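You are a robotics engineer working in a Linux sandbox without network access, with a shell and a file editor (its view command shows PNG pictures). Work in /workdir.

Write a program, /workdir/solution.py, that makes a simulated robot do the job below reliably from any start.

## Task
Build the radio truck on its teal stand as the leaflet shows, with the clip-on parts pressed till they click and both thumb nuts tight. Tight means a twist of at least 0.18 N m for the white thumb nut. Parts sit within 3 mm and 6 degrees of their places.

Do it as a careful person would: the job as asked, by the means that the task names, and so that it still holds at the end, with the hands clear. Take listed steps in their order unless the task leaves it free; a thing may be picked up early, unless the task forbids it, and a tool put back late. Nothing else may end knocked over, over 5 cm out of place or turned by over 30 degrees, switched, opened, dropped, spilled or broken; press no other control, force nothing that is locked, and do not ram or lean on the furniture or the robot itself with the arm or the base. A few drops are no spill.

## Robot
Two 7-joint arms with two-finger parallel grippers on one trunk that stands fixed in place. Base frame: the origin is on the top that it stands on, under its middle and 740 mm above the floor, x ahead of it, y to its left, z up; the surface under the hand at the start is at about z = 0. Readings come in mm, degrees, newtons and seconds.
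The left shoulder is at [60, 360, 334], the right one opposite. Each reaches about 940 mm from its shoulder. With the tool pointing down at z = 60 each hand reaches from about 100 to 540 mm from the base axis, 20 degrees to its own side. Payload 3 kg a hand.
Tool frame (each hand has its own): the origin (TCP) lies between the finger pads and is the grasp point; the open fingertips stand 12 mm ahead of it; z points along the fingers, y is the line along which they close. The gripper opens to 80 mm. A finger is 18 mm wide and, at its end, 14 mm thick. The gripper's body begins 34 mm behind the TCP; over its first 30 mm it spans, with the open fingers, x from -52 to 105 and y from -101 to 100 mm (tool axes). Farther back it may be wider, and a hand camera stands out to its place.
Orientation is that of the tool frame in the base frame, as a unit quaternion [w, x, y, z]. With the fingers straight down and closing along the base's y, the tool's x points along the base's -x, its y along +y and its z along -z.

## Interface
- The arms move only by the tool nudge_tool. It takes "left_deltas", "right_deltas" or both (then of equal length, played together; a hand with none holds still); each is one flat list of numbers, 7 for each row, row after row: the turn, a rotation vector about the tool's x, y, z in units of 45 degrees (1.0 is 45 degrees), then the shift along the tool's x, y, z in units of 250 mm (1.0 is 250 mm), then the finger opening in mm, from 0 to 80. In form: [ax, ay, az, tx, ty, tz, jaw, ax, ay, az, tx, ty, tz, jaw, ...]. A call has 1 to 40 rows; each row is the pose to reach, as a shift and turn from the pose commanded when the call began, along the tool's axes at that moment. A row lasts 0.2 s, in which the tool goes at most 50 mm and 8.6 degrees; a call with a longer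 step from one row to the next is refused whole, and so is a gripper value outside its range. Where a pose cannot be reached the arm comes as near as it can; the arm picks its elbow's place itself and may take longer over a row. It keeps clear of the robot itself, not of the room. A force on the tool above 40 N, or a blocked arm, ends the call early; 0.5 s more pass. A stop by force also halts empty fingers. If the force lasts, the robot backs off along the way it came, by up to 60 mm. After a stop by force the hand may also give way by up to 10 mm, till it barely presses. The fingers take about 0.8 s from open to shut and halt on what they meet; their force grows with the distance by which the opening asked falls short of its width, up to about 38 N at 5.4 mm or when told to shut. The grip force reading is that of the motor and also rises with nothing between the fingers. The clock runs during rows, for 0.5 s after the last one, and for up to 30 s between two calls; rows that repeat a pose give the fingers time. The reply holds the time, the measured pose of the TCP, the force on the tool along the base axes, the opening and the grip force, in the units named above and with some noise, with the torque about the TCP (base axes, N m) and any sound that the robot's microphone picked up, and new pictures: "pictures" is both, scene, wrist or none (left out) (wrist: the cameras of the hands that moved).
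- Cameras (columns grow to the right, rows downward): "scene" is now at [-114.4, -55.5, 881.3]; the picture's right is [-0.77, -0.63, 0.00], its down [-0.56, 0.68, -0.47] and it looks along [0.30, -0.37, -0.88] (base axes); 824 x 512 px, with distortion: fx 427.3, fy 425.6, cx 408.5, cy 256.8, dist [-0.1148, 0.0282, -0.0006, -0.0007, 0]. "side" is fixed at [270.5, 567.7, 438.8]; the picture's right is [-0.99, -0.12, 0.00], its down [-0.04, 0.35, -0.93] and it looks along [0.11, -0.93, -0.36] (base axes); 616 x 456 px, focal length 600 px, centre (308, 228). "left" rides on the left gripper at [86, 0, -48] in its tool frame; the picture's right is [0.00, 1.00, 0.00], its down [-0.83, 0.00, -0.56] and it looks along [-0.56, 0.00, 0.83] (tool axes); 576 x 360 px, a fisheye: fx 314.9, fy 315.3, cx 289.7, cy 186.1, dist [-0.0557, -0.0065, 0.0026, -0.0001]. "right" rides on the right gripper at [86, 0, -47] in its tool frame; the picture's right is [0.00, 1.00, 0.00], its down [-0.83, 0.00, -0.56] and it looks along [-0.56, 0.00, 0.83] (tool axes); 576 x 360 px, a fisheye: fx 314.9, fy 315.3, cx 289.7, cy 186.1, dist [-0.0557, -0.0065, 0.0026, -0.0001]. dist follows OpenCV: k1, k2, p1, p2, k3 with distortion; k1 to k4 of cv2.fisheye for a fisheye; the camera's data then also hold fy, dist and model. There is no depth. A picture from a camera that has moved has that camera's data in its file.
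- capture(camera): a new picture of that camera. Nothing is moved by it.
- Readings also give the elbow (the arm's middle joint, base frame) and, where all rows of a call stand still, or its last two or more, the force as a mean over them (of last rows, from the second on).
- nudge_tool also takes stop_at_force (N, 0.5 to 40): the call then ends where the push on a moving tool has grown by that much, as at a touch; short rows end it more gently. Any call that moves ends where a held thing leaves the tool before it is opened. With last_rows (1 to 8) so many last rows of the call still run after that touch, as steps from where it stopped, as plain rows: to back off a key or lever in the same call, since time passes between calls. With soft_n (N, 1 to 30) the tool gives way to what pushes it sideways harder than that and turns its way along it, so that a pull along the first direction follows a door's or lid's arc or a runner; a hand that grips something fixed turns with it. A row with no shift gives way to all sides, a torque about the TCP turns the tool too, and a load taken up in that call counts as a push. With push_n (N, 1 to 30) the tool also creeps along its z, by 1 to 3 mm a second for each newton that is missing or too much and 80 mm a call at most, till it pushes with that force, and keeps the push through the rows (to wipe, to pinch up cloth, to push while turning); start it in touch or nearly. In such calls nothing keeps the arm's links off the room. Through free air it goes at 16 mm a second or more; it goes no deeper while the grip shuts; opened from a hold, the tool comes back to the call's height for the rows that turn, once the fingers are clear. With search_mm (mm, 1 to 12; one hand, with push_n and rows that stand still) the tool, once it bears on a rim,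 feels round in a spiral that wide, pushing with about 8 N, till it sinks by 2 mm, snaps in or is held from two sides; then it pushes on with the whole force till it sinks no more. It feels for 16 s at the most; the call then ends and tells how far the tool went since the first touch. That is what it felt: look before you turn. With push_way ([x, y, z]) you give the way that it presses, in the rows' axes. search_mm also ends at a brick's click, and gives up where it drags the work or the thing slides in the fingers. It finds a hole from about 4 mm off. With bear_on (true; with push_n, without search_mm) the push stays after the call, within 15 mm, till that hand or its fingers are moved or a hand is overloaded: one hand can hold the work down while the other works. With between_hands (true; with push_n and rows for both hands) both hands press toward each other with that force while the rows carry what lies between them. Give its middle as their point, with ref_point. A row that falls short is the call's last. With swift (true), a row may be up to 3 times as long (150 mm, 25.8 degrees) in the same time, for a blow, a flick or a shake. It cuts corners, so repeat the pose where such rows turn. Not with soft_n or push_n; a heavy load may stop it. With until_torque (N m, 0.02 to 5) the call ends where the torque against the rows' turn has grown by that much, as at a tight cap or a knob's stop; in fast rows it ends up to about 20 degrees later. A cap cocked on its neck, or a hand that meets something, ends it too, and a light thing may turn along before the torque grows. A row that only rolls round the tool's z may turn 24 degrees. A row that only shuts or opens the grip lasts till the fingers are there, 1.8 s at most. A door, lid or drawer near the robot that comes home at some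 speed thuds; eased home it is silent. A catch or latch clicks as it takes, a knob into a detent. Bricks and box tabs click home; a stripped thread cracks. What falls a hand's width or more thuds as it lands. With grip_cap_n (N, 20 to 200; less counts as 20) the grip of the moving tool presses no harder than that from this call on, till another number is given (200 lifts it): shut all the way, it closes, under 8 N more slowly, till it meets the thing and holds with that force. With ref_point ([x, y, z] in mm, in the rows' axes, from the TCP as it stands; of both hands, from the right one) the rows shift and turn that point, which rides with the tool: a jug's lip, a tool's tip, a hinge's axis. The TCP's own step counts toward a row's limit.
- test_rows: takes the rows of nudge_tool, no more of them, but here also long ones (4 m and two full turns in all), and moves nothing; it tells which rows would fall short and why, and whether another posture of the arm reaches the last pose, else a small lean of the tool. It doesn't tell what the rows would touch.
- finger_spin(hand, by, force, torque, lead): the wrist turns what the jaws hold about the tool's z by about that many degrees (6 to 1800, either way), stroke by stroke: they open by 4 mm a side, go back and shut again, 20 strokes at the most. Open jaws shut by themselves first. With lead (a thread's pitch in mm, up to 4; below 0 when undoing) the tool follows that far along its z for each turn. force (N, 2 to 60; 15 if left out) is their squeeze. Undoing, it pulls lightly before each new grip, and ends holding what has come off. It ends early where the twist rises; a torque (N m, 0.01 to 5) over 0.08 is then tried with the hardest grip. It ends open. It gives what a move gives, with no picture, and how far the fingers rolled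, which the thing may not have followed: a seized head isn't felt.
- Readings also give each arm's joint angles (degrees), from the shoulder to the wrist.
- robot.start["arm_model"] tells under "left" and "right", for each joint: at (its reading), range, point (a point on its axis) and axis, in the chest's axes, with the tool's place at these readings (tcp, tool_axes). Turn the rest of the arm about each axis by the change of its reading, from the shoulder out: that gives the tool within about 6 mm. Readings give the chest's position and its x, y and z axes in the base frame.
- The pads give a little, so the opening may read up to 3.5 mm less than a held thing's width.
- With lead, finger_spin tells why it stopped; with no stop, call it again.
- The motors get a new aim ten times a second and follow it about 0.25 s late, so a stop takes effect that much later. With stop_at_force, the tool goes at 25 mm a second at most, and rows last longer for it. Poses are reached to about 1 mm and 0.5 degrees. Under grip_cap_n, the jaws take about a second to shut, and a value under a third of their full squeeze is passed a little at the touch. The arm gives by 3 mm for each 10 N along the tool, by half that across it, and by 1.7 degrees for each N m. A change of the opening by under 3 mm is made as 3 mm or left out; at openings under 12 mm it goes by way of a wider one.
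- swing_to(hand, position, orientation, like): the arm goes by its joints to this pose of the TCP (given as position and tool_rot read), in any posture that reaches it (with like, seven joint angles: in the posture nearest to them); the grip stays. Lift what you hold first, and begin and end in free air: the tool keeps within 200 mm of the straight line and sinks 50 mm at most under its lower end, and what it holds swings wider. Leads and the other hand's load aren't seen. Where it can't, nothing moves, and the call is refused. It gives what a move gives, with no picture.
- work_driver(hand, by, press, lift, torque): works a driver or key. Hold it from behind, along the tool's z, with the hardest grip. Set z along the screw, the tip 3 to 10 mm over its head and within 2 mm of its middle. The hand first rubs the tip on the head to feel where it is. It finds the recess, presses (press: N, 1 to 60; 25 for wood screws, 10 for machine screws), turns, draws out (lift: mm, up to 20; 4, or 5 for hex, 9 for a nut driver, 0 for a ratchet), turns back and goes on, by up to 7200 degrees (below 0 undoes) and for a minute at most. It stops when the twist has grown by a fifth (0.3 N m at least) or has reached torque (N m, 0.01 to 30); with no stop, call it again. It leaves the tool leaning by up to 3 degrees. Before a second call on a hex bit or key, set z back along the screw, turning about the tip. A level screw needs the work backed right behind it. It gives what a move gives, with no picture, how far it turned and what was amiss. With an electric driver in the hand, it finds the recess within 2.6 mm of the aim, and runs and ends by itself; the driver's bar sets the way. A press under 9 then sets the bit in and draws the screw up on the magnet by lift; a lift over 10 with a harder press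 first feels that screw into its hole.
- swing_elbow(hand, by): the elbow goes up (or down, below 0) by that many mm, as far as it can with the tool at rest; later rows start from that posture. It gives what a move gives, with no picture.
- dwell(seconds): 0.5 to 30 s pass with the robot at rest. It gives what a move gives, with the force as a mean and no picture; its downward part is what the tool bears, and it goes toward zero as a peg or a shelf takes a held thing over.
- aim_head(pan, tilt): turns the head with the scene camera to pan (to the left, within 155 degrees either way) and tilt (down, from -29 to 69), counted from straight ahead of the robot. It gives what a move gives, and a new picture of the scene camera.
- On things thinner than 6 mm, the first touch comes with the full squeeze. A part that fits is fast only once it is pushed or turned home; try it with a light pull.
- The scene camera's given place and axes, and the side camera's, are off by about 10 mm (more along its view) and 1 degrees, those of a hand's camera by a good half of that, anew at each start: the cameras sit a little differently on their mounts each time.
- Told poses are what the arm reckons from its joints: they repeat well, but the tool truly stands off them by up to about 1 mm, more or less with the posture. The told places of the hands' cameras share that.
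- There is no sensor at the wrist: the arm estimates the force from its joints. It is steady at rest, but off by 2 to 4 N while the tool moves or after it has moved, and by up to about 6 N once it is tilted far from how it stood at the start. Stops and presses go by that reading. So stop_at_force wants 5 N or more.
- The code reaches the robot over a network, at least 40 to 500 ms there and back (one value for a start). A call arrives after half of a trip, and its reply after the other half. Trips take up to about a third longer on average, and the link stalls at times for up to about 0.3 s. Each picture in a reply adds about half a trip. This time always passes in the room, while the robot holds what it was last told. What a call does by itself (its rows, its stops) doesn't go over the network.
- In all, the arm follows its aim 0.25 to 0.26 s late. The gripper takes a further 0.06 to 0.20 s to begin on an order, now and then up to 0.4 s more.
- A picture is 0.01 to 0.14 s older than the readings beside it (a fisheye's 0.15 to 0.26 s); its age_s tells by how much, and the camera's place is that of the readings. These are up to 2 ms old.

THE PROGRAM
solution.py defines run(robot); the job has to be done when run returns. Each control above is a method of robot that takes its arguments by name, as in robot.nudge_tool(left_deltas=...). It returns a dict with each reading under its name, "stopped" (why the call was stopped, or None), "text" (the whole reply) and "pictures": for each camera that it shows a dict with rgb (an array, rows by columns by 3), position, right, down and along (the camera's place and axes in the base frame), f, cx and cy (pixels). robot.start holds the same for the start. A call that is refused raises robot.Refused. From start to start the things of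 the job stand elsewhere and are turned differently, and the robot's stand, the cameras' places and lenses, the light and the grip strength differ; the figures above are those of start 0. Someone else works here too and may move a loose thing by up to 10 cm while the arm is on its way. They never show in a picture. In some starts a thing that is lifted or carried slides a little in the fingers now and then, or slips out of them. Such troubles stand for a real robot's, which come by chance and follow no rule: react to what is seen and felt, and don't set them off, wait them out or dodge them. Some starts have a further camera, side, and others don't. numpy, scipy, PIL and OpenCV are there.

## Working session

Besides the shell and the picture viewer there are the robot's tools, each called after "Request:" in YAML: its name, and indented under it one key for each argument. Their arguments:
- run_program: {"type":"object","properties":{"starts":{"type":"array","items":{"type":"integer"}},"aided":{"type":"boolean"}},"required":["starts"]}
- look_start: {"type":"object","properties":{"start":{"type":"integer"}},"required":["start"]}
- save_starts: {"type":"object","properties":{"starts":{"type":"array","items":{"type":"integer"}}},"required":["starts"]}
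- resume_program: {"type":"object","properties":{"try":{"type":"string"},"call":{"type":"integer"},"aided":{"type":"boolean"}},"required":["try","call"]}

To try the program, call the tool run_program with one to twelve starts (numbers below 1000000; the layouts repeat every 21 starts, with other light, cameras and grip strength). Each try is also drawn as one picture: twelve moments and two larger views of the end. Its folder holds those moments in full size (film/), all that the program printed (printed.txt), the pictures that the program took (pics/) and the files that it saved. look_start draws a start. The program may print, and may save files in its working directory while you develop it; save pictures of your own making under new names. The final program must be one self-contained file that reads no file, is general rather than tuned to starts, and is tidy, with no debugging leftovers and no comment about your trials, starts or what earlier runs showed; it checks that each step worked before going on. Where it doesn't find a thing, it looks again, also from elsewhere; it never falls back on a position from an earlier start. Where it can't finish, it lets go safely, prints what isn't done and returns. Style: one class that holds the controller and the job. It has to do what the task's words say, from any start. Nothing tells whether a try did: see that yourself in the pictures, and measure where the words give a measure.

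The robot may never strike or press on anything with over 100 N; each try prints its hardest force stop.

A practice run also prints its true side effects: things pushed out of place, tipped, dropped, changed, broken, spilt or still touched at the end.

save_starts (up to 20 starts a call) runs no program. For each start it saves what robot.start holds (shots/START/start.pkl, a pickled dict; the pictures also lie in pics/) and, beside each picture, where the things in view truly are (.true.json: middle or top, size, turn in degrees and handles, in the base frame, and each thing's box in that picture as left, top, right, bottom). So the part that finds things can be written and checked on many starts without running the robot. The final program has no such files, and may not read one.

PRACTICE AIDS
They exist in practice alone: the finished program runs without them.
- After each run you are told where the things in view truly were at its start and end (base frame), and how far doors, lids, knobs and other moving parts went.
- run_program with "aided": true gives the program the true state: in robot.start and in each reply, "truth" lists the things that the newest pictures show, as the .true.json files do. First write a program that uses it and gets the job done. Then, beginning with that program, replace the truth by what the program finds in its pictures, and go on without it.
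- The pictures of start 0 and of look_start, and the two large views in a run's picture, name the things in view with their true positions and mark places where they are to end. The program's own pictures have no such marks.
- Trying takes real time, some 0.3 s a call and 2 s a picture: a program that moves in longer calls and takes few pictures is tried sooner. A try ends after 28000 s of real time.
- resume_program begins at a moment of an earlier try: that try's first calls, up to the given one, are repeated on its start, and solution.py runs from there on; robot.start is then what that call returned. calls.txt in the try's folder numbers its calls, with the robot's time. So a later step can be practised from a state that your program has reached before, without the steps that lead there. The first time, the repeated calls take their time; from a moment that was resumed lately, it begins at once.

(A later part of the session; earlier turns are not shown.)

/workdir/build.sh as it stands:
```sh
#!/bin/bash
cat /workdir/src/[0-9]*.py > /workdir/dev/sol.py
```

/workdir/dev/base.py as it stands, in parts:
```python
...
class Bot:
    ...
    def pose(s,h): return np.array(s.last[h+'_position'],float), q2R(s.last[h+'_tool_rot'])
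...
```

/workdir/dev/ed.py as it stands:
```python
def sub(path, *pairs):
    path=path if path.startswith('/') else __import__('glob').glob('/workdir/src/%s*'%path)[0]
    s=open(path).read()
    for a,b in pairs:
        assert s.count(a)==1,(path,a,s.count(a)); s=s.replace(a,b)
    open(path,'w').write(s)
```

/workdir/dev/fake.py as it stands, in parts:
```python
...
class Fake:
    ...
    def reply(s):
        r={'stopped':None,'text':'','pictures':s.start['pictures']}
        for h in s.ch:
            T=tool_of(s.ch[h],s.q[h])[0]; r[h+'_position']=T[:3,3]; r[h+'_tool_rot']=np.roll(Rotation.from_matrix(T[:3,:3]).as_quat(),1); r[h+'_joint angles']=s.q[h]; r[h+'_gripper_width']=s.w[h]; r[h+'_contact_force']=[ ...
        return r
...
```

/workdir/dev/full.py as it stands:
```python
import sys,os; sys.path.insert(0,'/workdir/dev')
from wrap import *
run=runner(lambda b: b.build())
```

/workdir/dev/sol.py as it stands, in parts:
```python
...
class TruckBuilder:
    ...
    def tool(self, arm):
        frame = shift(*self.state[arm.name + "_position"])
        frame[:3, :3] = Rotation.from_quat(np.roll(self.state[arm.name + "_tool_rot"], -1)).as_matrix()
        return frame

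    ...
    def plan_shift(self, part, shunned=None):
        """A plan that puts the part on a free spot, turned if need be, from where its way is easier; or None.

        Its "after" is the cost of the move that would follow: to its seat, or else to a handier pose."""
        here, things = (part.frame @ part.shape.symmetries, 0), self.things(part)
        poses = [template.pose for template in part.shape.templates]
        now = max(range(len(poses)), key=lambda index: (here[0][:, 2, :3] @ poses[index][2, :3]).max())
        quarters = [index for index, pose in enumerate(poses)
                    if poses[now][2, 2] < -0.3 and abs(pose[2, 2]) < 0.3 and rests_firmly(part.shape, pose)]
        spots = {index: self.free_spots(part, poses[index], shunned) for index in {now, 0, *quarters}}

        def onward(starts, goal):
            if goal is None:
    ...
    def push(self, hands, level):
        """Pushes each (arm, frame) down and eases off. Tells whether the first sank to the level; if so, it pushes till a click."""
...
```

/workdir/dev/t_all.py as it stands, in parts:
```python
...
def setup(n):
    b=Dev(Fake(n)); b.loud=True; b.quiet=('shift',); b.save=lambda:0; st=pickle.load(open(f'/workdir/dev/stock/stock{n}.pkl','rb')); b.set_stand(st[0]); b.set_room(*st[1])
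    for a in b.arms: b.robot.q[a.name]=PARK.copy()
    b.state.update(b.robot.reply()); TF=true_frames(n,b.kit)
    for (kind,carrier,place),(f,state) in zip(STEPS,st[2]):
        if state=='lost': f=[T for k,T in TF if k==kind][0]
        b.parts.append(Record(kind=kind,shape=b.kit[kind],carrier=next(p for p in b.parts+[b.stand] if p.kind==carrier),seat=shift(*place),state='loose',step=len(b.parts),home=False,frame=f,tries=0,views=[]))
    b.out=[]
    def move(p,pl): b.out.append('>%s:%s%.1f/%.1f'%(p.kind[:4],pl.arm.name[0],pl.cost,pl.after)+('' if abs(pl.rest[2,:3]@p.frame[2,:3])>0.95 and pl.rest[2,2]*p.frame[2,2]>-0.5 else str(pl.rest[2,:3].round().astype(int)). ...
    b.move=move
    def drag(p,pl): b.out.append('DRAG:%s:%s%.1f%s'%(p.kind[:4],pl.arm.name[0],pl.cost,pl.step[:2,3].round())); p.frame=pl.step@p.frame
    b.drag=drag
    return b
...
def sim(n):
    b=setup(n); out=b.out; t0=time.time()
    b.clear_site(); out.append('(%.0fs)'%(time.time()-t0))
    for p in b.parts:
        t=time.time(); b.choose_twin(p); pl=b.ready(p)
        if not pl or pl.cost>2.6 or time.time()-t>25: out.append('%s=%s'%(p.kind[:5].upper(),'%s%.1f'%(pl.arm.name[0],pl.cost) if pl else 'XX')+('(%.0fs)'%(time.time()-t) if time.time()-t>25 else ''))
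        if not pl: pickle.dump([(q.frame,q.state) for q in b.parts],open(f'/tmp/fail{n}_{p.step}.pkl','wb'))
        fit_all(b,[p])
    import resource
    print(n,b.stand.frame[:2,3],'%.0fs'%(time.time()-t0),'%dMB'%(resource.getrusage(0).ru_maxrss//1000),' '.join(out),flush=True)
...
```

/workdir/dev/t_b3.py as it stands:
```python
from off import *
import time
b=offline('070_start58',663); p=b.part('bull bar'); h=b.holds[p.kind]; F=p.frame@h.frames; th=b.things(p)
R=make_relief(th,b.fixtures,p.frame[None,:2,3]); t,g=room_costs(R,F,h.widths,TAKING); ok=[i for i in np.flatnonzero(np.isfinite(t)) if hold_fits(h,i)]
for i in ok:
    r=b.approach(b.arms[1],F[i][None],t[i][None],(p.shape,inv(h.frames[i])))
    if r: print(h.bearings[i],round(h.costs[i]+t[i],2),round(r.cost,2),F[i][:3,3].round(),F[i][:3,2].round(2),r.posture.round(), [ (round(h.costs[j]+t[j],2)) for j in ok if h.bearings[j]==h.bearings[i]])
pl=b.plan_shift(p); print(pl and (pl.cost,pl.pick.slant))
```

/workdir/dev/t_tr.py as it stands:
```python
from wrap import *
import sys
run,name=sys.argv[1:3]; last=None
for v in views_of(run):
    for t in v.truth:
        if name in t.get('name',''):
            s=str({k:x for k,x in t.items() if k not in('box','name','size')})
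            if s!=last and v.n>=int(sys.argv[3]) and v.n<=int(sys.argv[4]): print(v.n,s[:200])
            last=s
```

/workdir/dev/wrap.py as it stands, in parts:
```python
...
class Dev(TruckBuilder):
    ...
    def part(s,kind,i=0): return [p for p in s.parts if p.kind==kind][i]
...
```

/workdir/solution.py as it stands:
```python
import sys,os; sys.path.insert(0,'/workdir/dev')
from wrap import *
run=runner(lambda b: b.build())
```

```bash
cd /workdir/dev; cat > e1.py <<'E'
from ed import sub
sub('60_',
('plan = shunned and len(spots[now][0]) and self.plan_setting','plan = len(spots[now][0]) and self.plan_setting'))
sub('75_',
('''    def push(self, hands, level):
        """Pushes each (arm, frame) down and eases off. Tells whether the first sank to the level; if so, it pushes till a click."""
        clicks = self.clicks()
        for first, last, rows in ((2, 17, 7), (19, 23, 3), (25, 29, 3)):
''','''    def push(self, hands, level):
        """Pushes each (arm, frame) down in stages till a click, and eases off. Tells whether the first sank to the level.

        It pushes no harder on a part that stays above the level, or that gives way."""
        clicks = self.clicks()
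        for first, last, rows in ((2, 8, 3), (10, 17, 4), (19, 23, 3), (25, 29, 3)):
'''),
('''            sunk, borne = self.tool(hands[0][0])[2, 3] < level, max(self.state[arm.name + "_contact_force"][2] for arm, _ in hands)
            if reply["stopped"] or self.clicks() > clicks or borne > 27 or not sunk:
                break
''','''            height, borne = self.tool(hands[0][0])[2, 3], max(self.state[arm.name + "_contact_force"][2] for arm, _ in hands)
            firm = hands[0][1][2, 3] - height < 2.2 + last / 12
            if reply["stopped"] or self.clicks() > clicks or borne > 27 or not firm or (height > level and last > 8):
                break
'''),
('''        return sunk

    def peck(''','''        return firm and height < level

    def peck('''),
('''            if helpers is not None:
                sunk = self.push(''','''            if helpers is not None and self.clicks() == clicks:
                sunk = self.push('''))
E
../py e1.py; ../build.sh; ../py t_b3.py | tail -1| cut -c1-250; grep -h -B6 -A3 "pushed \[[-0-9. ]*\] 3[23]" ../runs/06[4-7]*/log.txt | grep -v carrier | cut -c1-120 | head -50
```

```text
(np.float64(2.333209155348219), array([0., 0.]))
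402    heard: snap
402 pecks [0.51] at [0.0 0.0 0.0] [-0.0 -0.4 -0.0]
403 pushed [0.0 -0.2 -0.7] 25.50
404 pushed [0.1 -0.2 -0.8] 33.90
408 -- geared axle 1 623s
408 == geared axle right 0.30 [0 -43 4 0 0 -90] 8.00 4.00 [0 0]
410 place geared axle 0.83 [0.1 0.2 0.0 0.1 -0.0 0.0] 6
--
883 shut 33.90 33.80 33.00 [0.1 0.2 -0.2 -0.0 0.1 0.1]
895 pecks [0.78] at [0.0 0.0 0.0] [0.6 -0.1 0.2]
896 pushed [0.2 -0.4 -0.3] 24.30
897 pushed [0.3 -0.5 -0.4] 32.00
902 inspect seat 1.16 0.75 [-0.6 0.6 -0.3 -0.4 -0.5 0.8]
902 -- seat 5 1377s
--
974 pecks [0.05] at [0.0 0.0 0.0] [0.1 0.1 0.0]
975 pushed [0.8 0.8 -1.2] 20.10
976 pushed [1.1 1.3 -1.5] 25.00
977 pushed [1.5 1.7 -1.7] 32.50
982 inspect receiver 0.44 0.24 [-0.1 -0.9 0.4 0.3 0.0 0.3]
```

```bash
cd /workdir/dev; sed -i "s/if not pl or pl.cost>2.6 or time.time()-t>25:/if not pl or pl.cost>2.6 or time.time()-t>25 or p.kind=='aerial':/" t_all.py; ls stock | tr '\n' ' '; (../py t_all.py 10 16 0 1 2 3 4 5 6 7 > /tmp/a1.txt 2>&1 &) ; timeout 560 ../py t_all.py 8 9 11 12 13 14 15 17 18 19 > /tmp/a2.txt 2>&1; cat /tmp/a1.txt /tmp/a2.txt | cut -c1-330
```

```text
stock0.pkl stock1.pkl stock10.pkl stock11.pkl stock12.pkl stock13.pkl stock14.pkl stock15.pkl stock16.pkl stock17.pkl stock18.pkl stock19.pkl stock2.pkl stock3.pkl stock4.pkl stock5.pkl stock6.pkl stock7.pkl stock8.pkl stock9.pkl 10 [325.71  -0.72] 186s 449MB >plai:l0.3/0.0 >seat:r0.6/0.1 >bull:r0.3/2.5 >roll:r3.2/4.2 >exha:r1.2/2.7 (14s) >chas:l4.6/1.0 >moto:r0.8/1.5 >rece:r2.3/0.4 >bump:l0.8/1.2 DRAG:nut:l2.3[118.  68.] >nut:l0.9/0.4 NUT=l0.4(136s) ROLL =r3.8 >exha:l2.1/2.4 AERIA=l1.9
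16 [ 325.5 -199.8] 72s 498MB >plai:r0.6/0.4 >body:r1.0/0.9 DRAG:seat:r0.0[-23. -85.] >moto:l0.4/1.5 >roll:r1.5/3.9 >rece:l4.0/0.6 >exha:r1.8/2.5 (35s) >chas:l5.4/0.9 >bull:r4.6/2.4 ROLL =r3.9 AERIA=l2.0 >cab:r1.6/0.1
0 [ 324.56 -299.25] 109s 509MB >aeri:r2.1/1.4 >plai:r1.2/0.4 >gear:r0.9/0.0 >cab:r3.0/0.4 >rece:r1.6/0.7 >batt:l1.5/0.7 >beac:l3.7/0.3 >beac:r4.7/20.0 >exha:r1.9/2.6 >nut:l2.8/1.1 >nut:l2.0/0.3 >bump:r2.0/1.3 (77s) >bull:r0.5/2.3 >body:r0.4/1.8 ROLL =r3.3 >seat:r0.5/0.5 EXHAU=r2.7 AERIA=r1.9
1 [325.84   0.09] 44s 509MB >seat:l0.4/0.1 >bull:r1.0/2.7 >spar:r0.8/0.3 >rece:r0.8/0.4 >beac:l0.9/0.5 >exha:l2.9/2.4 >nut:l0.8/0.2 >bump:l1.0/1.0 (20s) >batt:r1.2/0.6 BULL =r2.7 >roll:r3.4/3.8 ROLL =r3.8 EXHAU=l3.2 AERIA=l2.3
2 [325.51  -0.18] 40s 509MB >plai:r0.6/0.0 >cab:l1.2/0.5 >exha:l4.7/2.4 (12s) >bull:l0.8/2.6 >roll:r1.0/3.8 ROLL =r3.8 >exha:l1.2/2.7 EXHAU=l2.7 AERIA=r2.0
8 [324.04  -0.11] 64s 307MB >aeri:r2.5/1.6 >bull:l0.8/2.2 >roll:r0.8/3.8 >rece:r0.5/0.4 >exha:l1.4/2.4 >bump:r0.8/1.0 (21s) >moto:l2.6/1.6 BULL =r2.9 >nut:l3.3/0.2 ROLL =r3.8 EXHAU=l2.7 AERIA=r2.1 >cab:r4.2/0.2
9 [325.22   1.05] 47s 467MB >gear:r0.6/0.0 >bull:l1.6/2.4 >rece:l0.6/0.4 >beac:r0.4/0.2 (14s) >chas:l4.1/0.8 >nut:l2.2/0.1 ROLL =r4.4 AERIA=r1.9
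11 [325.52   0.26] 69s 467MB >plai:r0.3/0.2 >moto:r0.4/1.5 >roll:l1.3/3.8 >rece:r0.6/0.4 >bump:l1.0/20.0 >bump:r1.0/20.0 >bump:r1.0/20.0 >bump:r1.0/20.0 (31s) >bump:r1.1/1.1 >bull:r2.5/2.6 BULL =r2.6 >nut:l1.6/0.2 >nut:l1.8/0.2 >roll:l1.5/3.8 ROLL =r3.8 >seat:r2.7/0.3 EXHAU=l2.7 AERIA=r2.0
12 [324.25   0.3 ] 42s 467MB >seat:l0.6/0.1 >spar:r0.5/0.2 >roll:r2.1/3.8 >beac:r0.5/0.2 >exha:l1.4/2.4 >bump:r0.9/1.0 (12s) >bull:l3.6/2.6 BULL =r2.6 >roll:r1.3/3.8 ROLL =l3.8 EXHAU=l2.8 AERIA=l2.1 BEACO=l4.4
13 [323.61 -99.09] 59s 500MB >plai:r0.3/0.2 >cab:l0.9/0.4 >spar:r0.4/0.3 >nut:l0.5/0.1 (11s) >chas:l5.9/1.1 >rece:l3.2/20.0 BULL =r2.7 >roll:r0.5/3.9 ROLL =l3.8 >seat:l3.4/20.0 EXHAU=r3.1 AERIA=r1.9
14 [326.65 -49.57] 33s 500MB >rece:r1.2/0.4 >beac:l0.3/0.2 >exha:r1.0/2.4 >bump:r1.2/1.2 (9s) >chas:l5.5/0.5 >bull:l2.0/2.7 BULL =r2.7 >roll:r0.7/3.8 ROLL =l3.8 AERIA=r2.0
15 [325.27 -49.67] 39s 510MB >aeri:r2.2/1.5 >bull:r0.9/2.7 >roll:r1.4/3.8 >spar:l0.8/0.3 >rece:l1.1/0.4 >nut:r0.6/0.1 >bump:l0.5/1.1 (18s) >chas:l4.8/0.9 >moto:r3.2/1.7 >bull:r0.5/2.9 BULL =r2.7 ROLL =r3.8 AERIA=r1.9
17 [324.64   0.84] 31s 510MB >bull:r0.8/2.5 >moto:l1.3/1.5 >roll:r1.1/4.1 >beac:r0.5/0.2 >nut:l0.7/0.1 >bump:r1.6/1.0 (16s) ROLL =r3.9 >exha:l3.9/2.4 AERIA=r2.1
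18 [325.    -0.14] 40s 510MB >bull:l1.3/1.1 >seat:l0.3/0.2 >spar:l0.6/0.4 >batt:r0.9/0.6 >nut:r0.8/0.1 >nut:r1.0/0.4 >exha:l2.2/2.7 (20s) >roll:r1.5/3.8 ROLL =r3.8 AERIA=r2.0
19 [325.12  -0.14] 74s 510MB >aeri:l2.2/1.7 >bull:r1.2/2.4 >moto:l0.4/1.5 >roll:r0.8/3.7 >nut:l0.4/0.1 >bump:l1.3/1.0 (15s) >aeri:l2.5/1.7 >batt:r1.0/0.6 >bump:l2.1/1.1 ROLL =r3.7 >exha:r2.3/2.3 AERIA=l2.2 >cab:r1.2/0.1 >beac:l4.4/0.5
```

```bash
cd /workdir/dev; cat > e1.py <<'E'
from ed import sub
sub('60_',
('plan = len(spots[now][0]) and self.plan_setting','plan = (shunned or part.views) and len(spots[now][0]) and self.plan_setting'),
('''        Its "after" is the cost of the move that would follow: to its seat, or else to a handier pose."""''',
'''        Its "after" is the cost of the move that would follow: to its seat, or else to a handier pose.
        Without such a prospect a part is moved only if it is in the way, or has not just been put where it lies."""'''))
sub('/workdir/dev/t_all.py',('tries=0,views=[]','tries=0,views=[1]'),('p.frame=pl.rest','p.frame=pl.rest; p.views=[]'))
E
../py e1.py; ../build.sh; (../py t_all.py 0 > /tmp/a1.txt 2>&1 &) ; ../py t_all.py 11 13 > /tmp/a2.txt 2>&1; sleep 5; cat /tmp/a1.txt /tmp/a2.txt | cut -c1-330; cd ..; cp dev/full.py solution.py; pgrep -f t_all
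```

```text
0 [ 324.56 -299.25] 197s 436MB >aeri:r2.1/1.4 >plai:r1.2/0.4 >gear:r0.9/0.0 >cab:r3.0/0.4 >rece:r1.6/0.7 >batt:l1.5/0.7 >beac:l3.7/0.3 >beac:r4.7/20.0 >exha:r1.9/2.6 >nut:l2.8/1.1 >nut:l2.0/0.3 >bump:r2.0/1.3 (137s) >bull:r0.5/2.3 >body:r0.4/1.8 ROLL =r3.3 >seat:r0.5/0.5 EXHAU=r2.7 AERIA=r1.9

4 [ 325.47 -300.95] 104s 510MB >seat:r1.4/0.4 >bull:r1.5/2.5 >moto:r1.5/1.5 >spar:l0.4/0.3 >roll:l3.7/3.8 >batt:l0.8/0.6 >beac:l0.5/0.6 >nut:l3.4/0.1 (46s) >bump:r1.3/1.0 >body:r2.0/0.9 ROLL =r3.8 >exha:r0.7/2.3 AERIA=r1.9
5 [ 324.61 -198.7 ] 64s 510MB >bull:r3.2/2.5 >batt:l1.4/0.6 >exha:r0.9/2.7 >nut:l0.5/0.4 >nut:l2.9/0.1 (28s) >bump:l2.0/1.0 >roll:l2.1/3.7 ROLL =r3.7 AERIA=r2.2
11 [325.52   0.26] 116s 336MB >plai:r0.3/0.2 >moto:r0.4/1.5 >roll:l1.3/3.8 >rece:r0.6/0.4 >bump:l1.0/20.0 (48s) >bump:r1.1/1.1 >bull:r2.5/2.6 BULL =r2.6 >nut:l1.6/0.2 >nut:l1.8/0.2 >roll:l1.5/3.8 ROLL =r3.8 >seat:r2.7/0.3 EXHAU=l2.7 AERIA=r2.0
13 [323.61 -99.09] 86s 471MB >plai:r0.3/0.2 >cab:l0.9/0.4 >spar:r0.4/0.3 >nut:l0.5/0.1 (20s) >chas:l5.9/1.1 >rece:l3.2/20.0 BULL =r2.7 >roll:r0.5/3.9 ROLL =l3.8 >seat:l3.4/20.0 EXHAU=r3.1 AERIA=r1.9
29837
```

```bash
sleep 45; cat /tmp/a1.txt | tr -d '\0' | cut -c1-250 | tail -4; pkill -f t_all.py; sleep 1; pgrep -f t_all; free -m | head -2
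```

```text
0 [ 324.56 -299.25] 197s 436MB >aeri:r2.1/1.4 >plai:r1.2/0.4 >gear:r0.9/0.0 >cab:r3.0/0.4 >rece:r1.6/0.7 >batt:l1.5/0.7 >beac:l3.7/0.3 >beac:r4.7/20.0 >exha:r1.9/2.6 >nut:l2.8/1.1 >nut:l2.0/0.3 >bump:r2.0/1.3 (137s) >bull:r0.5/2.3 >body:r0.4/1.8 ROLL
3 [324.48   0.05] 105s 510MB >aeri:l2.4/1.6 >body:l1.6/0.7 >seat:l0.9/0.1 >roll:r0.9/4.1 >nut:r0.5/0.1 (18s) >aeri:l2.4/1.5 >moto:r4.2/1.5 MOTOR=l1.5(30s) >cab:l0.6/0.2 >bump:l0.3/1.2 >bull:r0.8/2.1 >nut:r2.2/0.3 >roll:r1.5/3.8 ROLL =r3.8 >exha:l1.5/
4 [ 325.47 -300.95] 104s 510MB >seat:r1.4/0.4 >bull:r1.5/2.5 >moto:r1.5/1.5 >spar:l0.4/0.3 >roll:l3.7/3.8 >batt:l0.8/0.6 >beac:l0.5/0.6 >nut:l3.4/0.1 (46s) >bump:r1.3/1.0 >body:r2.0/0.9 ROLL =r3.8 >exha:r0.7/2.3 AERIA=r1.9
5 [ 324.61 -198.7 ] 64s 510MB >bull:r3.2/2.5 >batt:l1.4/0.6 >exha:r0.9/2.7 >nut:l0.5/0.4 >nut:l2.9/0.1 (28s) >bump:l2.0/1.0 >roll:l2.1/3.7 ROLL =r3.7 AERIA=r2.2
               total        used        free      shared  buff/cache   available
Mem:            3984         366        3335          13         539        3618
```

Request:
run_program:
  starts: [94,79,80,61,43,76]
  aided: true

```text
start 94: the program ran to its end; ended at 2526 s after 1081 calls; force stops 0; side effects: none; picture: runs/071_start94/film.png
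truly, at the start (base frame, mm): truck chassis middle [247.0, -359.0, 33.0], turned -81.0 degrees; truck battery middle [477.0, 31.0, 9.0], turned 41.0 degrees; plain axle middle [358.0, 174.0, 27.0], turned 178.0 degrees; geared axle middle [119.0, 196.0, 27.0], turned 22.0 degrees; truck body middle [346.0, -268.0, 18.0], turned -91.0 degrees; spare wheel middle [500.0, 310.0, 9.0], turned -143.0 degrees; truck motor middle [283.0, 253.0, 10.0], turned 130.0 degrees; radio receiver middle [125.0, -32.0, 8.0], turned -87.0 degrees; truck bumper middle [499.0, -318.0, 7.0], turned 161.0 degrees; bull bar middle [431.0, -208.0, 13.0], turned 91.0 degrees; white thumb nut middle [446.0, -35.0, 7.0], turned 172.0 degrees; white thumb nut middle [16.0, -257.0, 7.0], turned 1.0 degrees; truck seat middle [325.0, -107.0, 17.0], turned -168.0 degrees; roll bar middle [250.0, -25.0, 6.0], turned -108.0 degrees; truck aerial middle [408.0, 260.0, 46.0], turned -88.0 degrees; exhaust stack middle [259.0, 156.0, 7.0], turned -38.0 degrees
truly, at the end (base frame, mm): truck chassis middle [325.0, 0.0, 67.0], turned -90.0 degrees; truck battery middle [324.0, 10.0, 51.0], turned 90.0 degrees; plain axle middle [324.0, -73.0, 53.0], turned -90.0 degrees; geared axle middle [325.0, 72.0, 53.0], turned -91.0 degrees; truck body middle [324.0, 1.0, 74.0], turned -90.0 degrees; spare wheel middle [325.0, 89.0, 79.0], turned 127.0 degrees; truck motor middle [328.0, 57.0, 52.0], turned -90.0 degrees; radio receiver middle [325.0, -37.0, 50.0], turned -89.0 degrees; truck bumper middle [325.0, 114.0, 49.0], turned -90.0 degrees; bull bar middle [324.0, -115.0, 62.0], turned -90.0 degrees; white thumb nut middle [325.0, 90.0, 95.0], turned 67.0 degrees; white thumb nut middle [324.0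, -90.0, 95.0], turned -2.0 degrees; truck seat middle [324.0, 11.0, 91.0], turned -90.0 degrees; roll bar middle [325.0, 48.0, 100.0], turned 90.0 degrees; truck aerial middle [340.0, -53.0, 134.0], turned -73.0 degrees; exhaust stack middle [308.0, -53.0, 109.0], turned -72.0 degrees
The truck is built.
calls 1080 1868 s cpu 593 MB 574

start 79: the program ran to its end; ended at 2924 s after 1157 calls; force stops 0; side effects: none; picture: runs/071_start79/film.png
truly, at the start (base frame, mm): truck chassis middle [238.0, -389.0, 33.0], turned 88.0 degrees; truck battery middle [118.0, -103.0, 9.0], turned -162.0 degrees; plain axle middle [305.0, -81.0, 27.0], turned 23.0 degrees; geared axle middle [118.0, 87.0, 27.0], turned 61.0 degrees; truck body middle [382.0, -440.0, 18.0], turned -108.0 degrees; spare wheel middle [228.0, 32.0, 9.0], turned 92.0 degrees; truck motor middle [405.0, -109.0, 10.0], turned -127.0 degrees; radio receiver middle [153.0, -275.0, 8.0], turned 81.0 degrees; truck bumper middle [94.0, -213.0, 7.0], turned -130.0 degrees; bull bar middle [156.0, -521.0, 13.0], turned 27.0 degrees; white thumb nut middle [293.0, 63.0, 7.0], turned -112.0 degrees; white thumb nut middle [469.0, -173.0, 7.0], turned 52.0 degrees; truck seat middle [464.0, -285.0, 17.0], turned 129.0 degrees; roll bar middle [440.0, 52.0, 6.0], turned -141.0 degrees; truck aerial middle [368.0, 78.0, 46.0], turned -85.0 degrees; exhaust stack middle [379.0, -281.0, 7.0], turned -121.0 degrees
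truly, at the end (base frame, mm): truck chassis middle [325.0, -200.0, 67.0], turned -90.0 degrees; truck battery middle [325.0, -191.0, 51.0], turned 90.0 degrees; plain axle middle [325.0, -272.0, 53.0], turned -89.0 degrees; geared axle middle [325.0, -128.0, 53.0], turned -89.0 degrees; truck body middle [325.0, -199.0, 74.0], turned -90.0 degrees; spare wheel middle [325.0, -111.0, 79.0], turned 137.0 degrees; truck motor middle [327.0, -143.0, 52.0], turned -89.0 degrees; radio receiver middle [325.0, -237.0, 50.0], turned 90.0 degrees; truck bumper middle [324.0, -86.0, 49.0], turned -90.0 degrees; bull bar middle [326.0, -315.0, 62.0], turned -90.0 degrees; white thumb nut middle [325.0, -290.0, 95.0], turned -128.0 degrees; white thumb nut middle [324.0, -110.0, 95.0], turned 68.0 degrees; truck seat middle [325.0, -189.0, 91.0], turned -90.0 degrees; roll bar middle [325.0, -152.0, 100.0], turned 90.0 degrees; truck aerial middle [341.0, -253.0, 134.0], turned -56.0 degrees; exhaust stack middle [309.0, -253.0, 109.0], turned -34.0 degrees
The truck is built.
calls 1156 1870 s cpu 380 MB 567

start 80: the program ran to its end; ended at 2408 s after 958 calls; force stops 1, the hardest at 40 N; side effects: none; picture: runs/071_start80/film.png
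truly, at the start (base frame, mm): truck chassis middle [201.0, -205.0, 33.0], turned -106.0 degrees; truck battery middle [448.0, -68.0, 9.0], turned -159.0 degrees; plain axle middle [207.0, 171.0, 27.0], turned -135.0 degrees; geared axle middle [387.0, 282.0, 27.0], turned -91.0 degrees; truck body middle [324.0, -279.0, 18.0], turned -88.0 degrees; spare wheel middle [322.0, 183.0, 9.0], turned -76.0 degrees; truck motor middle [478.0, 67.0, 10.0], turned 27.0 degrees; radio receiver middle [417.0, -325.0, 8.0], turned -146.0 degrees; truck bumper middle [477.0, 131.0, 7.0], turned 144.0 degrees; bull bar middle [205.0, -26.0, 13.0], turned 77.0 degrees; white thumb nut middle [107.0, 133.0, 7.0], turned -34.0 degrees; white thumb nut middle [408.0, 83.0, 7.0], turned -102.0 degrees; truck seat middle [409.0, -164.0, 17.0], turned 172.0 degrees; roll bar middle [428.0, 8.0, 6.0], turned -20.0 degrees; truck aerial middle [448.0, 187.0, 46.0], turned -70.0 degrees; exhaust stack middle [104.0, -10.0, 7.0], turned 6.0 degrees
truly, at the end (base frame, mm): truck chassis middle [325.0, 0.0, 67.0], turned -90.0 degrees; truck battery middle [326.0, 10.0, 51.0], turned 90.0 degrees; plain axle middle [325.0, -72.0, 53.0], turned 90.0 degrees; geared axle middle [326.0, 71.0, 53.0], turned -90.0 degrees; truck body middle [325.0, 1.0, 74.0], turned -90.0 degrees; spare wheel middle [325.0, 89.0, 79.0], turned -105.0 degrees; truck motor middle [328.0, 57.0, 52.0], turned -91.0 degrees; radio receiver middle [325.0, -37.0, 50.0], turned -90.0 degrees; truck bumper middle [325.0, 114.0, 49.0], turned -90.0 degrees; bull bar middle [325.0, -115.0, 62.0], turned -91.0 degrees; white thumb nut middle [325.0, 90.0, 95.0], turned 131.0 degrees; white thumb nut middle [325.0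, -90.0, 95.0], turned -60.0 degrees; truck seat middle [325.0, 11.0, 91.0], turned -90.0 degrees; roll bar middle [326.0, 48.0, 100.0], turned 91.0 degrees; truck aerial middle [341.0, -53.0, 134.0], turned -72.0 degrees; exhaust stack middle [309.0, -53.0, 109.0], turned 17.0 degrees
The truck is built.
calls 958 1464 s cpu 228 MB 552

start 61: the program ran to its end; ended at 2197 s after 994 calls; force stops 0; side effects: none; picture: runs/071_start61/film.png
truly, at the start (base frame, mm): truck chassis middle [101.0, -175.0, 33.0], turned -44.0 degrees; truck battery middle [550.0, 240.0, 9.0], turned -133.0 degrees; plain axle middle [285.0, 256.0, 27.0], turned -86.0 degrees; geared axle middle [121.0, 116.0, 27.0], turned -153.0 degrees; truck body middle [314.0, -388.0, 18.0], turned -65.0 degrees; spare wheel middle [402.0, 190.0, 9.0], turned 25.0 degrees; truck motor middle [259.0, -79.0, 10.0], turned -171.0 degrees; radio receiver middle [207.0, 137.0, 8.0], turned 101.0 degrees; truck bumper middle [327.0, 110.0, 7.0], turned -118.0 degrees; bull bar middle [183.0, -27.0, 13.0], turned 4.0 degrees; white thumb nut middle [355.0, -117.0, 7.0], turned 112.0 degrees; white thumb nut middle [449.0, -126.0, 7.0], turned -55.0 degrees; truck seat middle [459.0, -319.0, 17.0], turned -52.0 degrees; roll bar middle [427.0, 12.0, 6.0], turned -128.0 degrees; truck aerial middle [384.0, 87.0, 46.0], turned -116.0 degrees; exhaust stack middle [194.0, 263.0, 7.0], turned -89.0 degrees
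truly, at the end (base frame, mm): truck chassis middle [325.0, 0.0, 67.0], turned -90.0 degrees; truck battery middle [325.0, 11.0, 51.0], turned 90.0 degrees; plain axle middle [325.0, -72.0, 53.0], turned -90.0 degrees; geared axle middle [326.0, 73.0, 53.0], turned -89.0 degrees; truck body middle [325.0, 1.0, 74.0], turned -90.0 degrees; spare wheel middle [325.0, 90.0, 79.0], turned 12.0 degrees; truck motor middle [328.0, 58.0, 52.0], turned -89.0 degrees; radio receiver middle [325.0, -37.0, 50.0], turned 90.0 degrees; truck bumper middle [325.0, 115.0, 49.0], turned -90.0 degrees; bull bar middle [326.0, -114.0, 62.0], turned -89.0 degrees; white thumb nut middle [325.0, -90.0, 95.0], turned -99.0 degrees; white thumb nut middle [325.0, 90.0, 95.0], turned -41.0 degrees; truck seat middle [325.0, 11.0, 91.0], turned -90.0 degrees; roll bar middle [326.0, 48.0, 100.0], turned 90.0 degrees; truck aerial middle [341.0, -53.0, 134.0], turned -134.0 degrees; exhaust stack middle [309.0, -53.0, 109.0], turned -26.0 degrees
The truck is built.
calls 994 1455 s cpu 260 MB 556

start 43: the program ran to its end; ended at 2227 s after 908 calls; force stops 0; side effects: none; picture: runs/071_start43/film.png
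truly, at the start (base frame, mm): truck chassis middle [195.0, -251.0, 33.0], turned 110.0 degrees; truck battery middle [469.0, 296.0, 9.0], turned -65.0 degrees; plain axle middle [124.0, 156.0, 27.0], turned -150.0 degrees; geared axle middle [359.0, 279.0, 27.0], turned -130.0 degrees; truck body middle [342.0, -358.0, 18.0], turned 83.0 degrees; spare wheel middle [403.0, 153.0, 9.0], turned -148.0 degrees; truck motor middle [425.0, 62.0, 10.0], turned 23.0 degrees; radio receiver middle [214.0, 17.0, 8.0], turned 114.0 degrees; truck bumper middle [328.0, -166.0, 7.0], turned -1.0 degrees; bull bar middle [434.0, -66.0, 13.0], turned -112.0 degrees; white thumb nut middle [402.0, -2.0, 7.0], turned 54.0 degrees; white thumb nut middle [182.0, -33.0, 7.0], turned -31.0 degrees; truck seat middle [243.0, -70.0, 17.0], turned -95.0 degrees; roll bar middle [219.0, 302.0, 6.0], turned 157.0 degrees; truck aerial middle [469.0, 158.0, 46.0], turned -107.0 degrees; exhaust stack middle [295.0, 126.0, 7.0], turned 124.0 degrees
truly, at the end (base frame, mm): truck chassis middle [325.0, 0.0, 67.0], turned -90.0 degrees; truck battery middle [325.0, 10.0, 51.0], turned -90.0 degrees; plain axle middle [325.0, -71.0, 53.0], turned -90.0 degrees; geared axle middle [326.0, 72.0, 53.0], turned -90.0 degrees; truck body middle [325.0, 1.0, 74.0], turned -90.0 degrees; spare wheel middle [326.0, 90.0, 79.0], turned -165.0 degrees; truck motor middle [329.0, 58.0, 52.0], turned -91.0 degrees; radio receiver middle [325.0, -37.0, 50.0], turned 90.0 degrees; truck bumper middle [326.0, 115.0, 49.0], turned -90.0 degrees; bull bar middle [324.0, -114.0, 62.0], turned -90.0 degrees; white thumb nut middle [324.0, -90.0, 95.0], turned -127.0 degrees; white thumb nut middle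 [326.0, 90.0, 95.0], turned 179.0 degrees; truck seat middle [326.0, 11.0, 91.0], turned -90.0 degrees; roll bar middle [326.0, 48.0, 100.0], turned 90.0 degrees; truck aerial middle [341.0, -53.0, 134.0], turned 56.0 degrees; exhaust stack middle [309.0, -53.0, 109.0], turned -46.0 degrees
The truck is built.
calls 908 1431 s cpu 225 MB 554

start 76: the program ran to its end; ended at 2864 s after 1199 calls; force stops 0; side effects: none; picture: runs/071_start76/film.png
truly, at the start (base frame, mm): truck chassis middle [231.0, -328.0, 33.0], turned -91.0 degrees; truck battery middle [422.0, -165.0, 9.0], turned 53.0 degrees; plain axle middle [438.0, 19.0, 27.0], turned -91.0 degrees; geared axle middle [111.0, 129.0, 27.0], turned -174.0 degrees; truck body middle [335.0, -428.0, 18.0], turned -97.0 degrees; spare wheel middle [236.0, -23.0, 9.0], turned -18.0 degrees; truck motor middle [412.0, 107.0, 10.0], turned -92.0 degrees; radio receiver middle [65.0, -210.0, 8.0], turned -11.0 degrees; truck bumper middle [474.0, -283.0, 7.0], turned 168.0 degrees; bull bar middle [614.0, -447.0, 13.0], turned 132.0 degrees; white thumb nut middle [481.0, -116.0, 7.0], turned 28.0 degrees; white thumb nut middle [335.0, 66.0, 7.0], turned -137.0 degrees; truck seat middle [133.0, -242.0, 17.0], turned -156.0 degrees; roll bar middle [348.0, 168.0, 6.0], turned -6.0 degrees; truck aerial middle [454.0, 156.0, 46.0], turned -88.0 degrees; exhaust stack middle [276.0, 108.0, 7.0], turned 142.0 degrees
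truly, at the end (base frame, mm): truck chassis middle [325.0, -100.0, 67.0], turned -90.0 degrees; truck battery middle [325.0, -90.0, 51.0], turned 90.0 degrees; plain axle middle [325.0, -172.0, 53.0], turned 90.0 degrees; geared axle middle [325.0, -28.0, 53.0], turned -90.0 degrees; truck body middle [325.0, -99.0, 74.0], turned -90.0 degrees; spare wheel middle [325.0, -11.0, 79.0], turned -32.0 degrees; truck motor middle [328.0, -42.0, 52.0], turned -90.0 degrees; truck bumper middle [325.0, 15.0, 49.0], turned -90.0 degrees; bull bar middle [325.0, -214.0, 62.0], turned -90.0 degrees; white thumb nut middle [325.0, -10.0, 95.0], turned -61.0 degrees; white thumb nut middle [325.0, -190.0, 95.0], turned 133.0 degrees; truck seat middle [325.0, -89.0, 91.0], turned -91.0 degrees; roll bar middle [325.0, -52.0, 100.0], turned 91.0 degrees; truck aerial middle [341.0, -153.0, 134.0], turned -178.0 degrees; exhaust stack middle [309.0, -153.0, 109.0], turned -73.0 degrees; truck cab middle [325.0, -101.0, 97.0], turned -90.0 degrees
The receiver slipped out of the fingers.
The bumper slipped out of the fingers.
The truck is built.
calls 1199 1804 s cpu 354 MB 573
```

```bash
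cd /workdir/dev; ../py t_tr.py 071_start76 receiver 0 1300 | cut -c1-150 | tail -8; grep -B8 -A6 "40 N" ../runs/071_start80/log.txt | cut -c1-170; for s in 94 79 80 61 43 76; do echo "# $s"; grep "^[0-9]* --" ../runs/071_start$s/log.txt | awk '$(NF-1)>1{printf "%s %s %s| ", $1,$3,$(NF-1)} END {print ""}'; done
```

```text
797 {'centre': [325.0, -137.0, 50.0], 'yaw': -91.0, 'tilt': 0, 'foot_top_z': [42.0, 58.0]}
827 {'centre': [324.0, -137.0, 50.0], 'yaw': -91.0, 'tilt': 0, 'foot_top_z': [42.0, 58.0]}
838 {'centre': [325.0, -136.0, 50.0], 'yaw': -90.0, 'tilt': 0, 'foot_top_z': [42.0, 58.0]}
918 {'centre': [325.0, -137.0, 50.0], 'yaw': -91.0, 'tilt': 0, 'foot_top_z': [42.0, 58.0]}
1038 {'centre': [325.0, -137.0, 50.0], 'yaw': -90.0, 'tilt': 0, 'foot_top_z': [42.0, 58.0]}
1086 {'centre': [325.0, -137.0, 50.0], 'yaw': -91.0, 'tilt': 0, 'foot_top_z': [42.0, 58.0]}
1147 {'centre': [324.0, -137.0, 50.0], 'yaw': -91.0, 'tilt': 0, 'foot_top_z': [42.0, 58.0]}
1174 {'centre': [325.0, -137.0, 50.0], 'yaw': -90.0, 'tilt': 0, 'foot_top_z': [42.0, 58.0]}
218 carrier [-0.4 -0.8 0.0 -0.1 -0.3 -0.3] 0.59 1147
219   short left [325.5 19.6 65.1] [0.9 -1.2 3.7] 0.89 [59 15 -6 150 8 15 -44] []
219 put back
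227 -- chassis 2 374s
227 == chassis left 1.02 [20 0 14 0 0 0] 8.00 4.00 [0 0]
238 place chassis 0.71 [0.9 0.3 0.1 -0.0 -0.1 -0.0] 1
240 place chassis 0.72 [-0.1 0.2 -0.1 0.0 0.0 -0.1] 2
242 shut 51.80 51.80 42.80 [0.1 0.8 -0.0 0.1 0.2 -0.1]
245   stopped nudge row 3 (left hand): the force on the tool passed its limit at 40 N (the readings are  [-1.7 -1.0 -0.3]
249 carrier [-0.2 -0.6 -0.4 -0.1 -0.1 -0.3] 0.63 1043
251 carrier [-0.2 -0.6 -0.4 -0.1 -0.1 -0.3] 0.63 1043
253 carrier [-0.2 -0.6 -0.4 -0.1 -0.1 -0.4] 0.63 1042
255   stopped nudge row 2 (left hand): touch [-0.4 -2.7 0.3]
255 sink [-1.3 0.5 5.7] [-0.4 -2.7 0.3]
257 sink [0.8 -0.7 0.8] [1.1 -4.9 0.5]
# 94
753 nut 2| 
# 79
304 chassis 2| 682 bull 2| 920 roll 2| 
# 80
227 chassis 2| 468 bull 2| 
# 61
499 bull 2| 617 spare 2| 
# 43
463 bull 2| 465 bull 3| 471 bull 4| 
# 76
275 chassis 2| 423 receiver 2| 607 bumper 2| 926 seat 2| 
```

View /workdir/runs/071_start76/film.png

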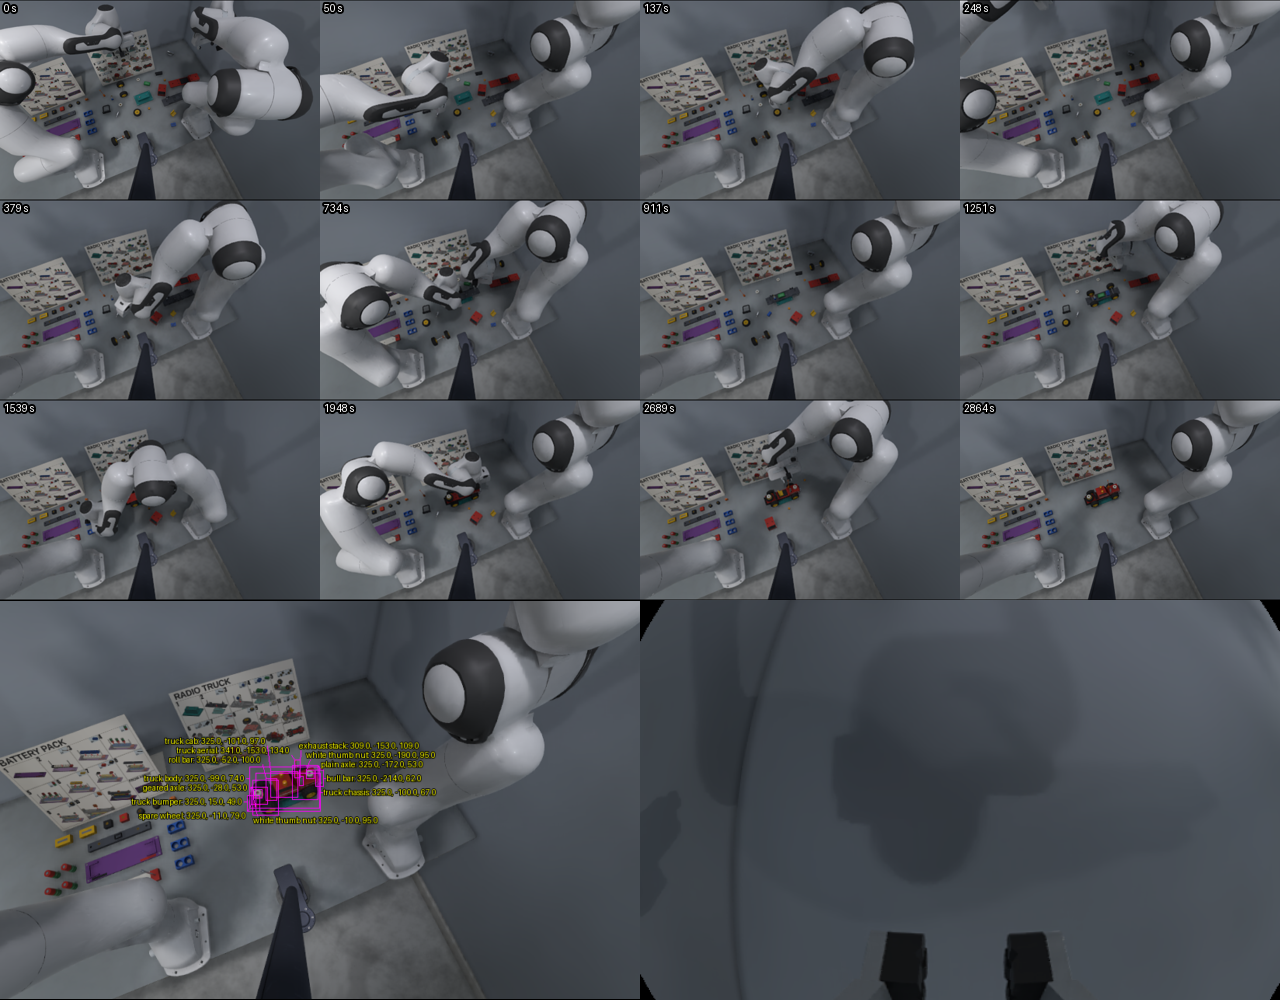

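```bash
cd /workdir; ls; wc -l src/*.py; cat build.sh; cat final.py; cat dev/full.py; ps aux | grep -c python
```

```text
build.sh
dev
final.py
leaf1.png
leaf2.png
leaf3.png
leaf4.png
m.png
m1.png
m2.png
m3.png
m4.png
pics
py
runs
shots
solution.py
src
start0
   183 src/10_geo.py
   197 src/20_parts.py
   332 src/30_vision.py
   337 src/35_detect.py
   125 src/40_kin.py
   206 src/45_grip.py
   395 src/50_robot.py
   204 src/55_find.py
   231 src/60_plan.py
   139 src/70_handle.py
   228 src/75_seat.py
   130 src/80_job.py
  2707 total
#!/bin/bash
cat /workdir/src/[0-9]*.py > /workdir/dev/sol.py
"builds solution.py from src without the notes"
import ast,glob,sys
s=''.join(open(f).read() for f in sorted(glob.glob('/workdir/src/[0-9]*.py'))); lines=s.split('\n'); drop=set()
isnote=lambda n:isinstance(n,ast.Expr) and isinstance(n.value,ast.Call) and getattr(n.value.func,'attr','')=='note'
for n in ast.walk(ast.parse(s)):
    if isnote(n) or isinstance(n,ast.If) and not n.orelse and all(map(isnote,n.body)): drop|=set(range(n.lineno-1,n.end_lineno))
out='\n'.join(l for i,l in enumerate(lines) if i not in drop); ast.parse(out); assert 'self.note' not in out and 'self.force' not in out
open(sys.argv[1] if len(sys.argv)>1 else '/workdir/solution.py','w').write(out); print(out.count('\n'),'lines')
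import sys,os; sys.path.insert(0,'/workdir/dev')
from wrap import *
run=runner(lambda b: b.build())
2
```

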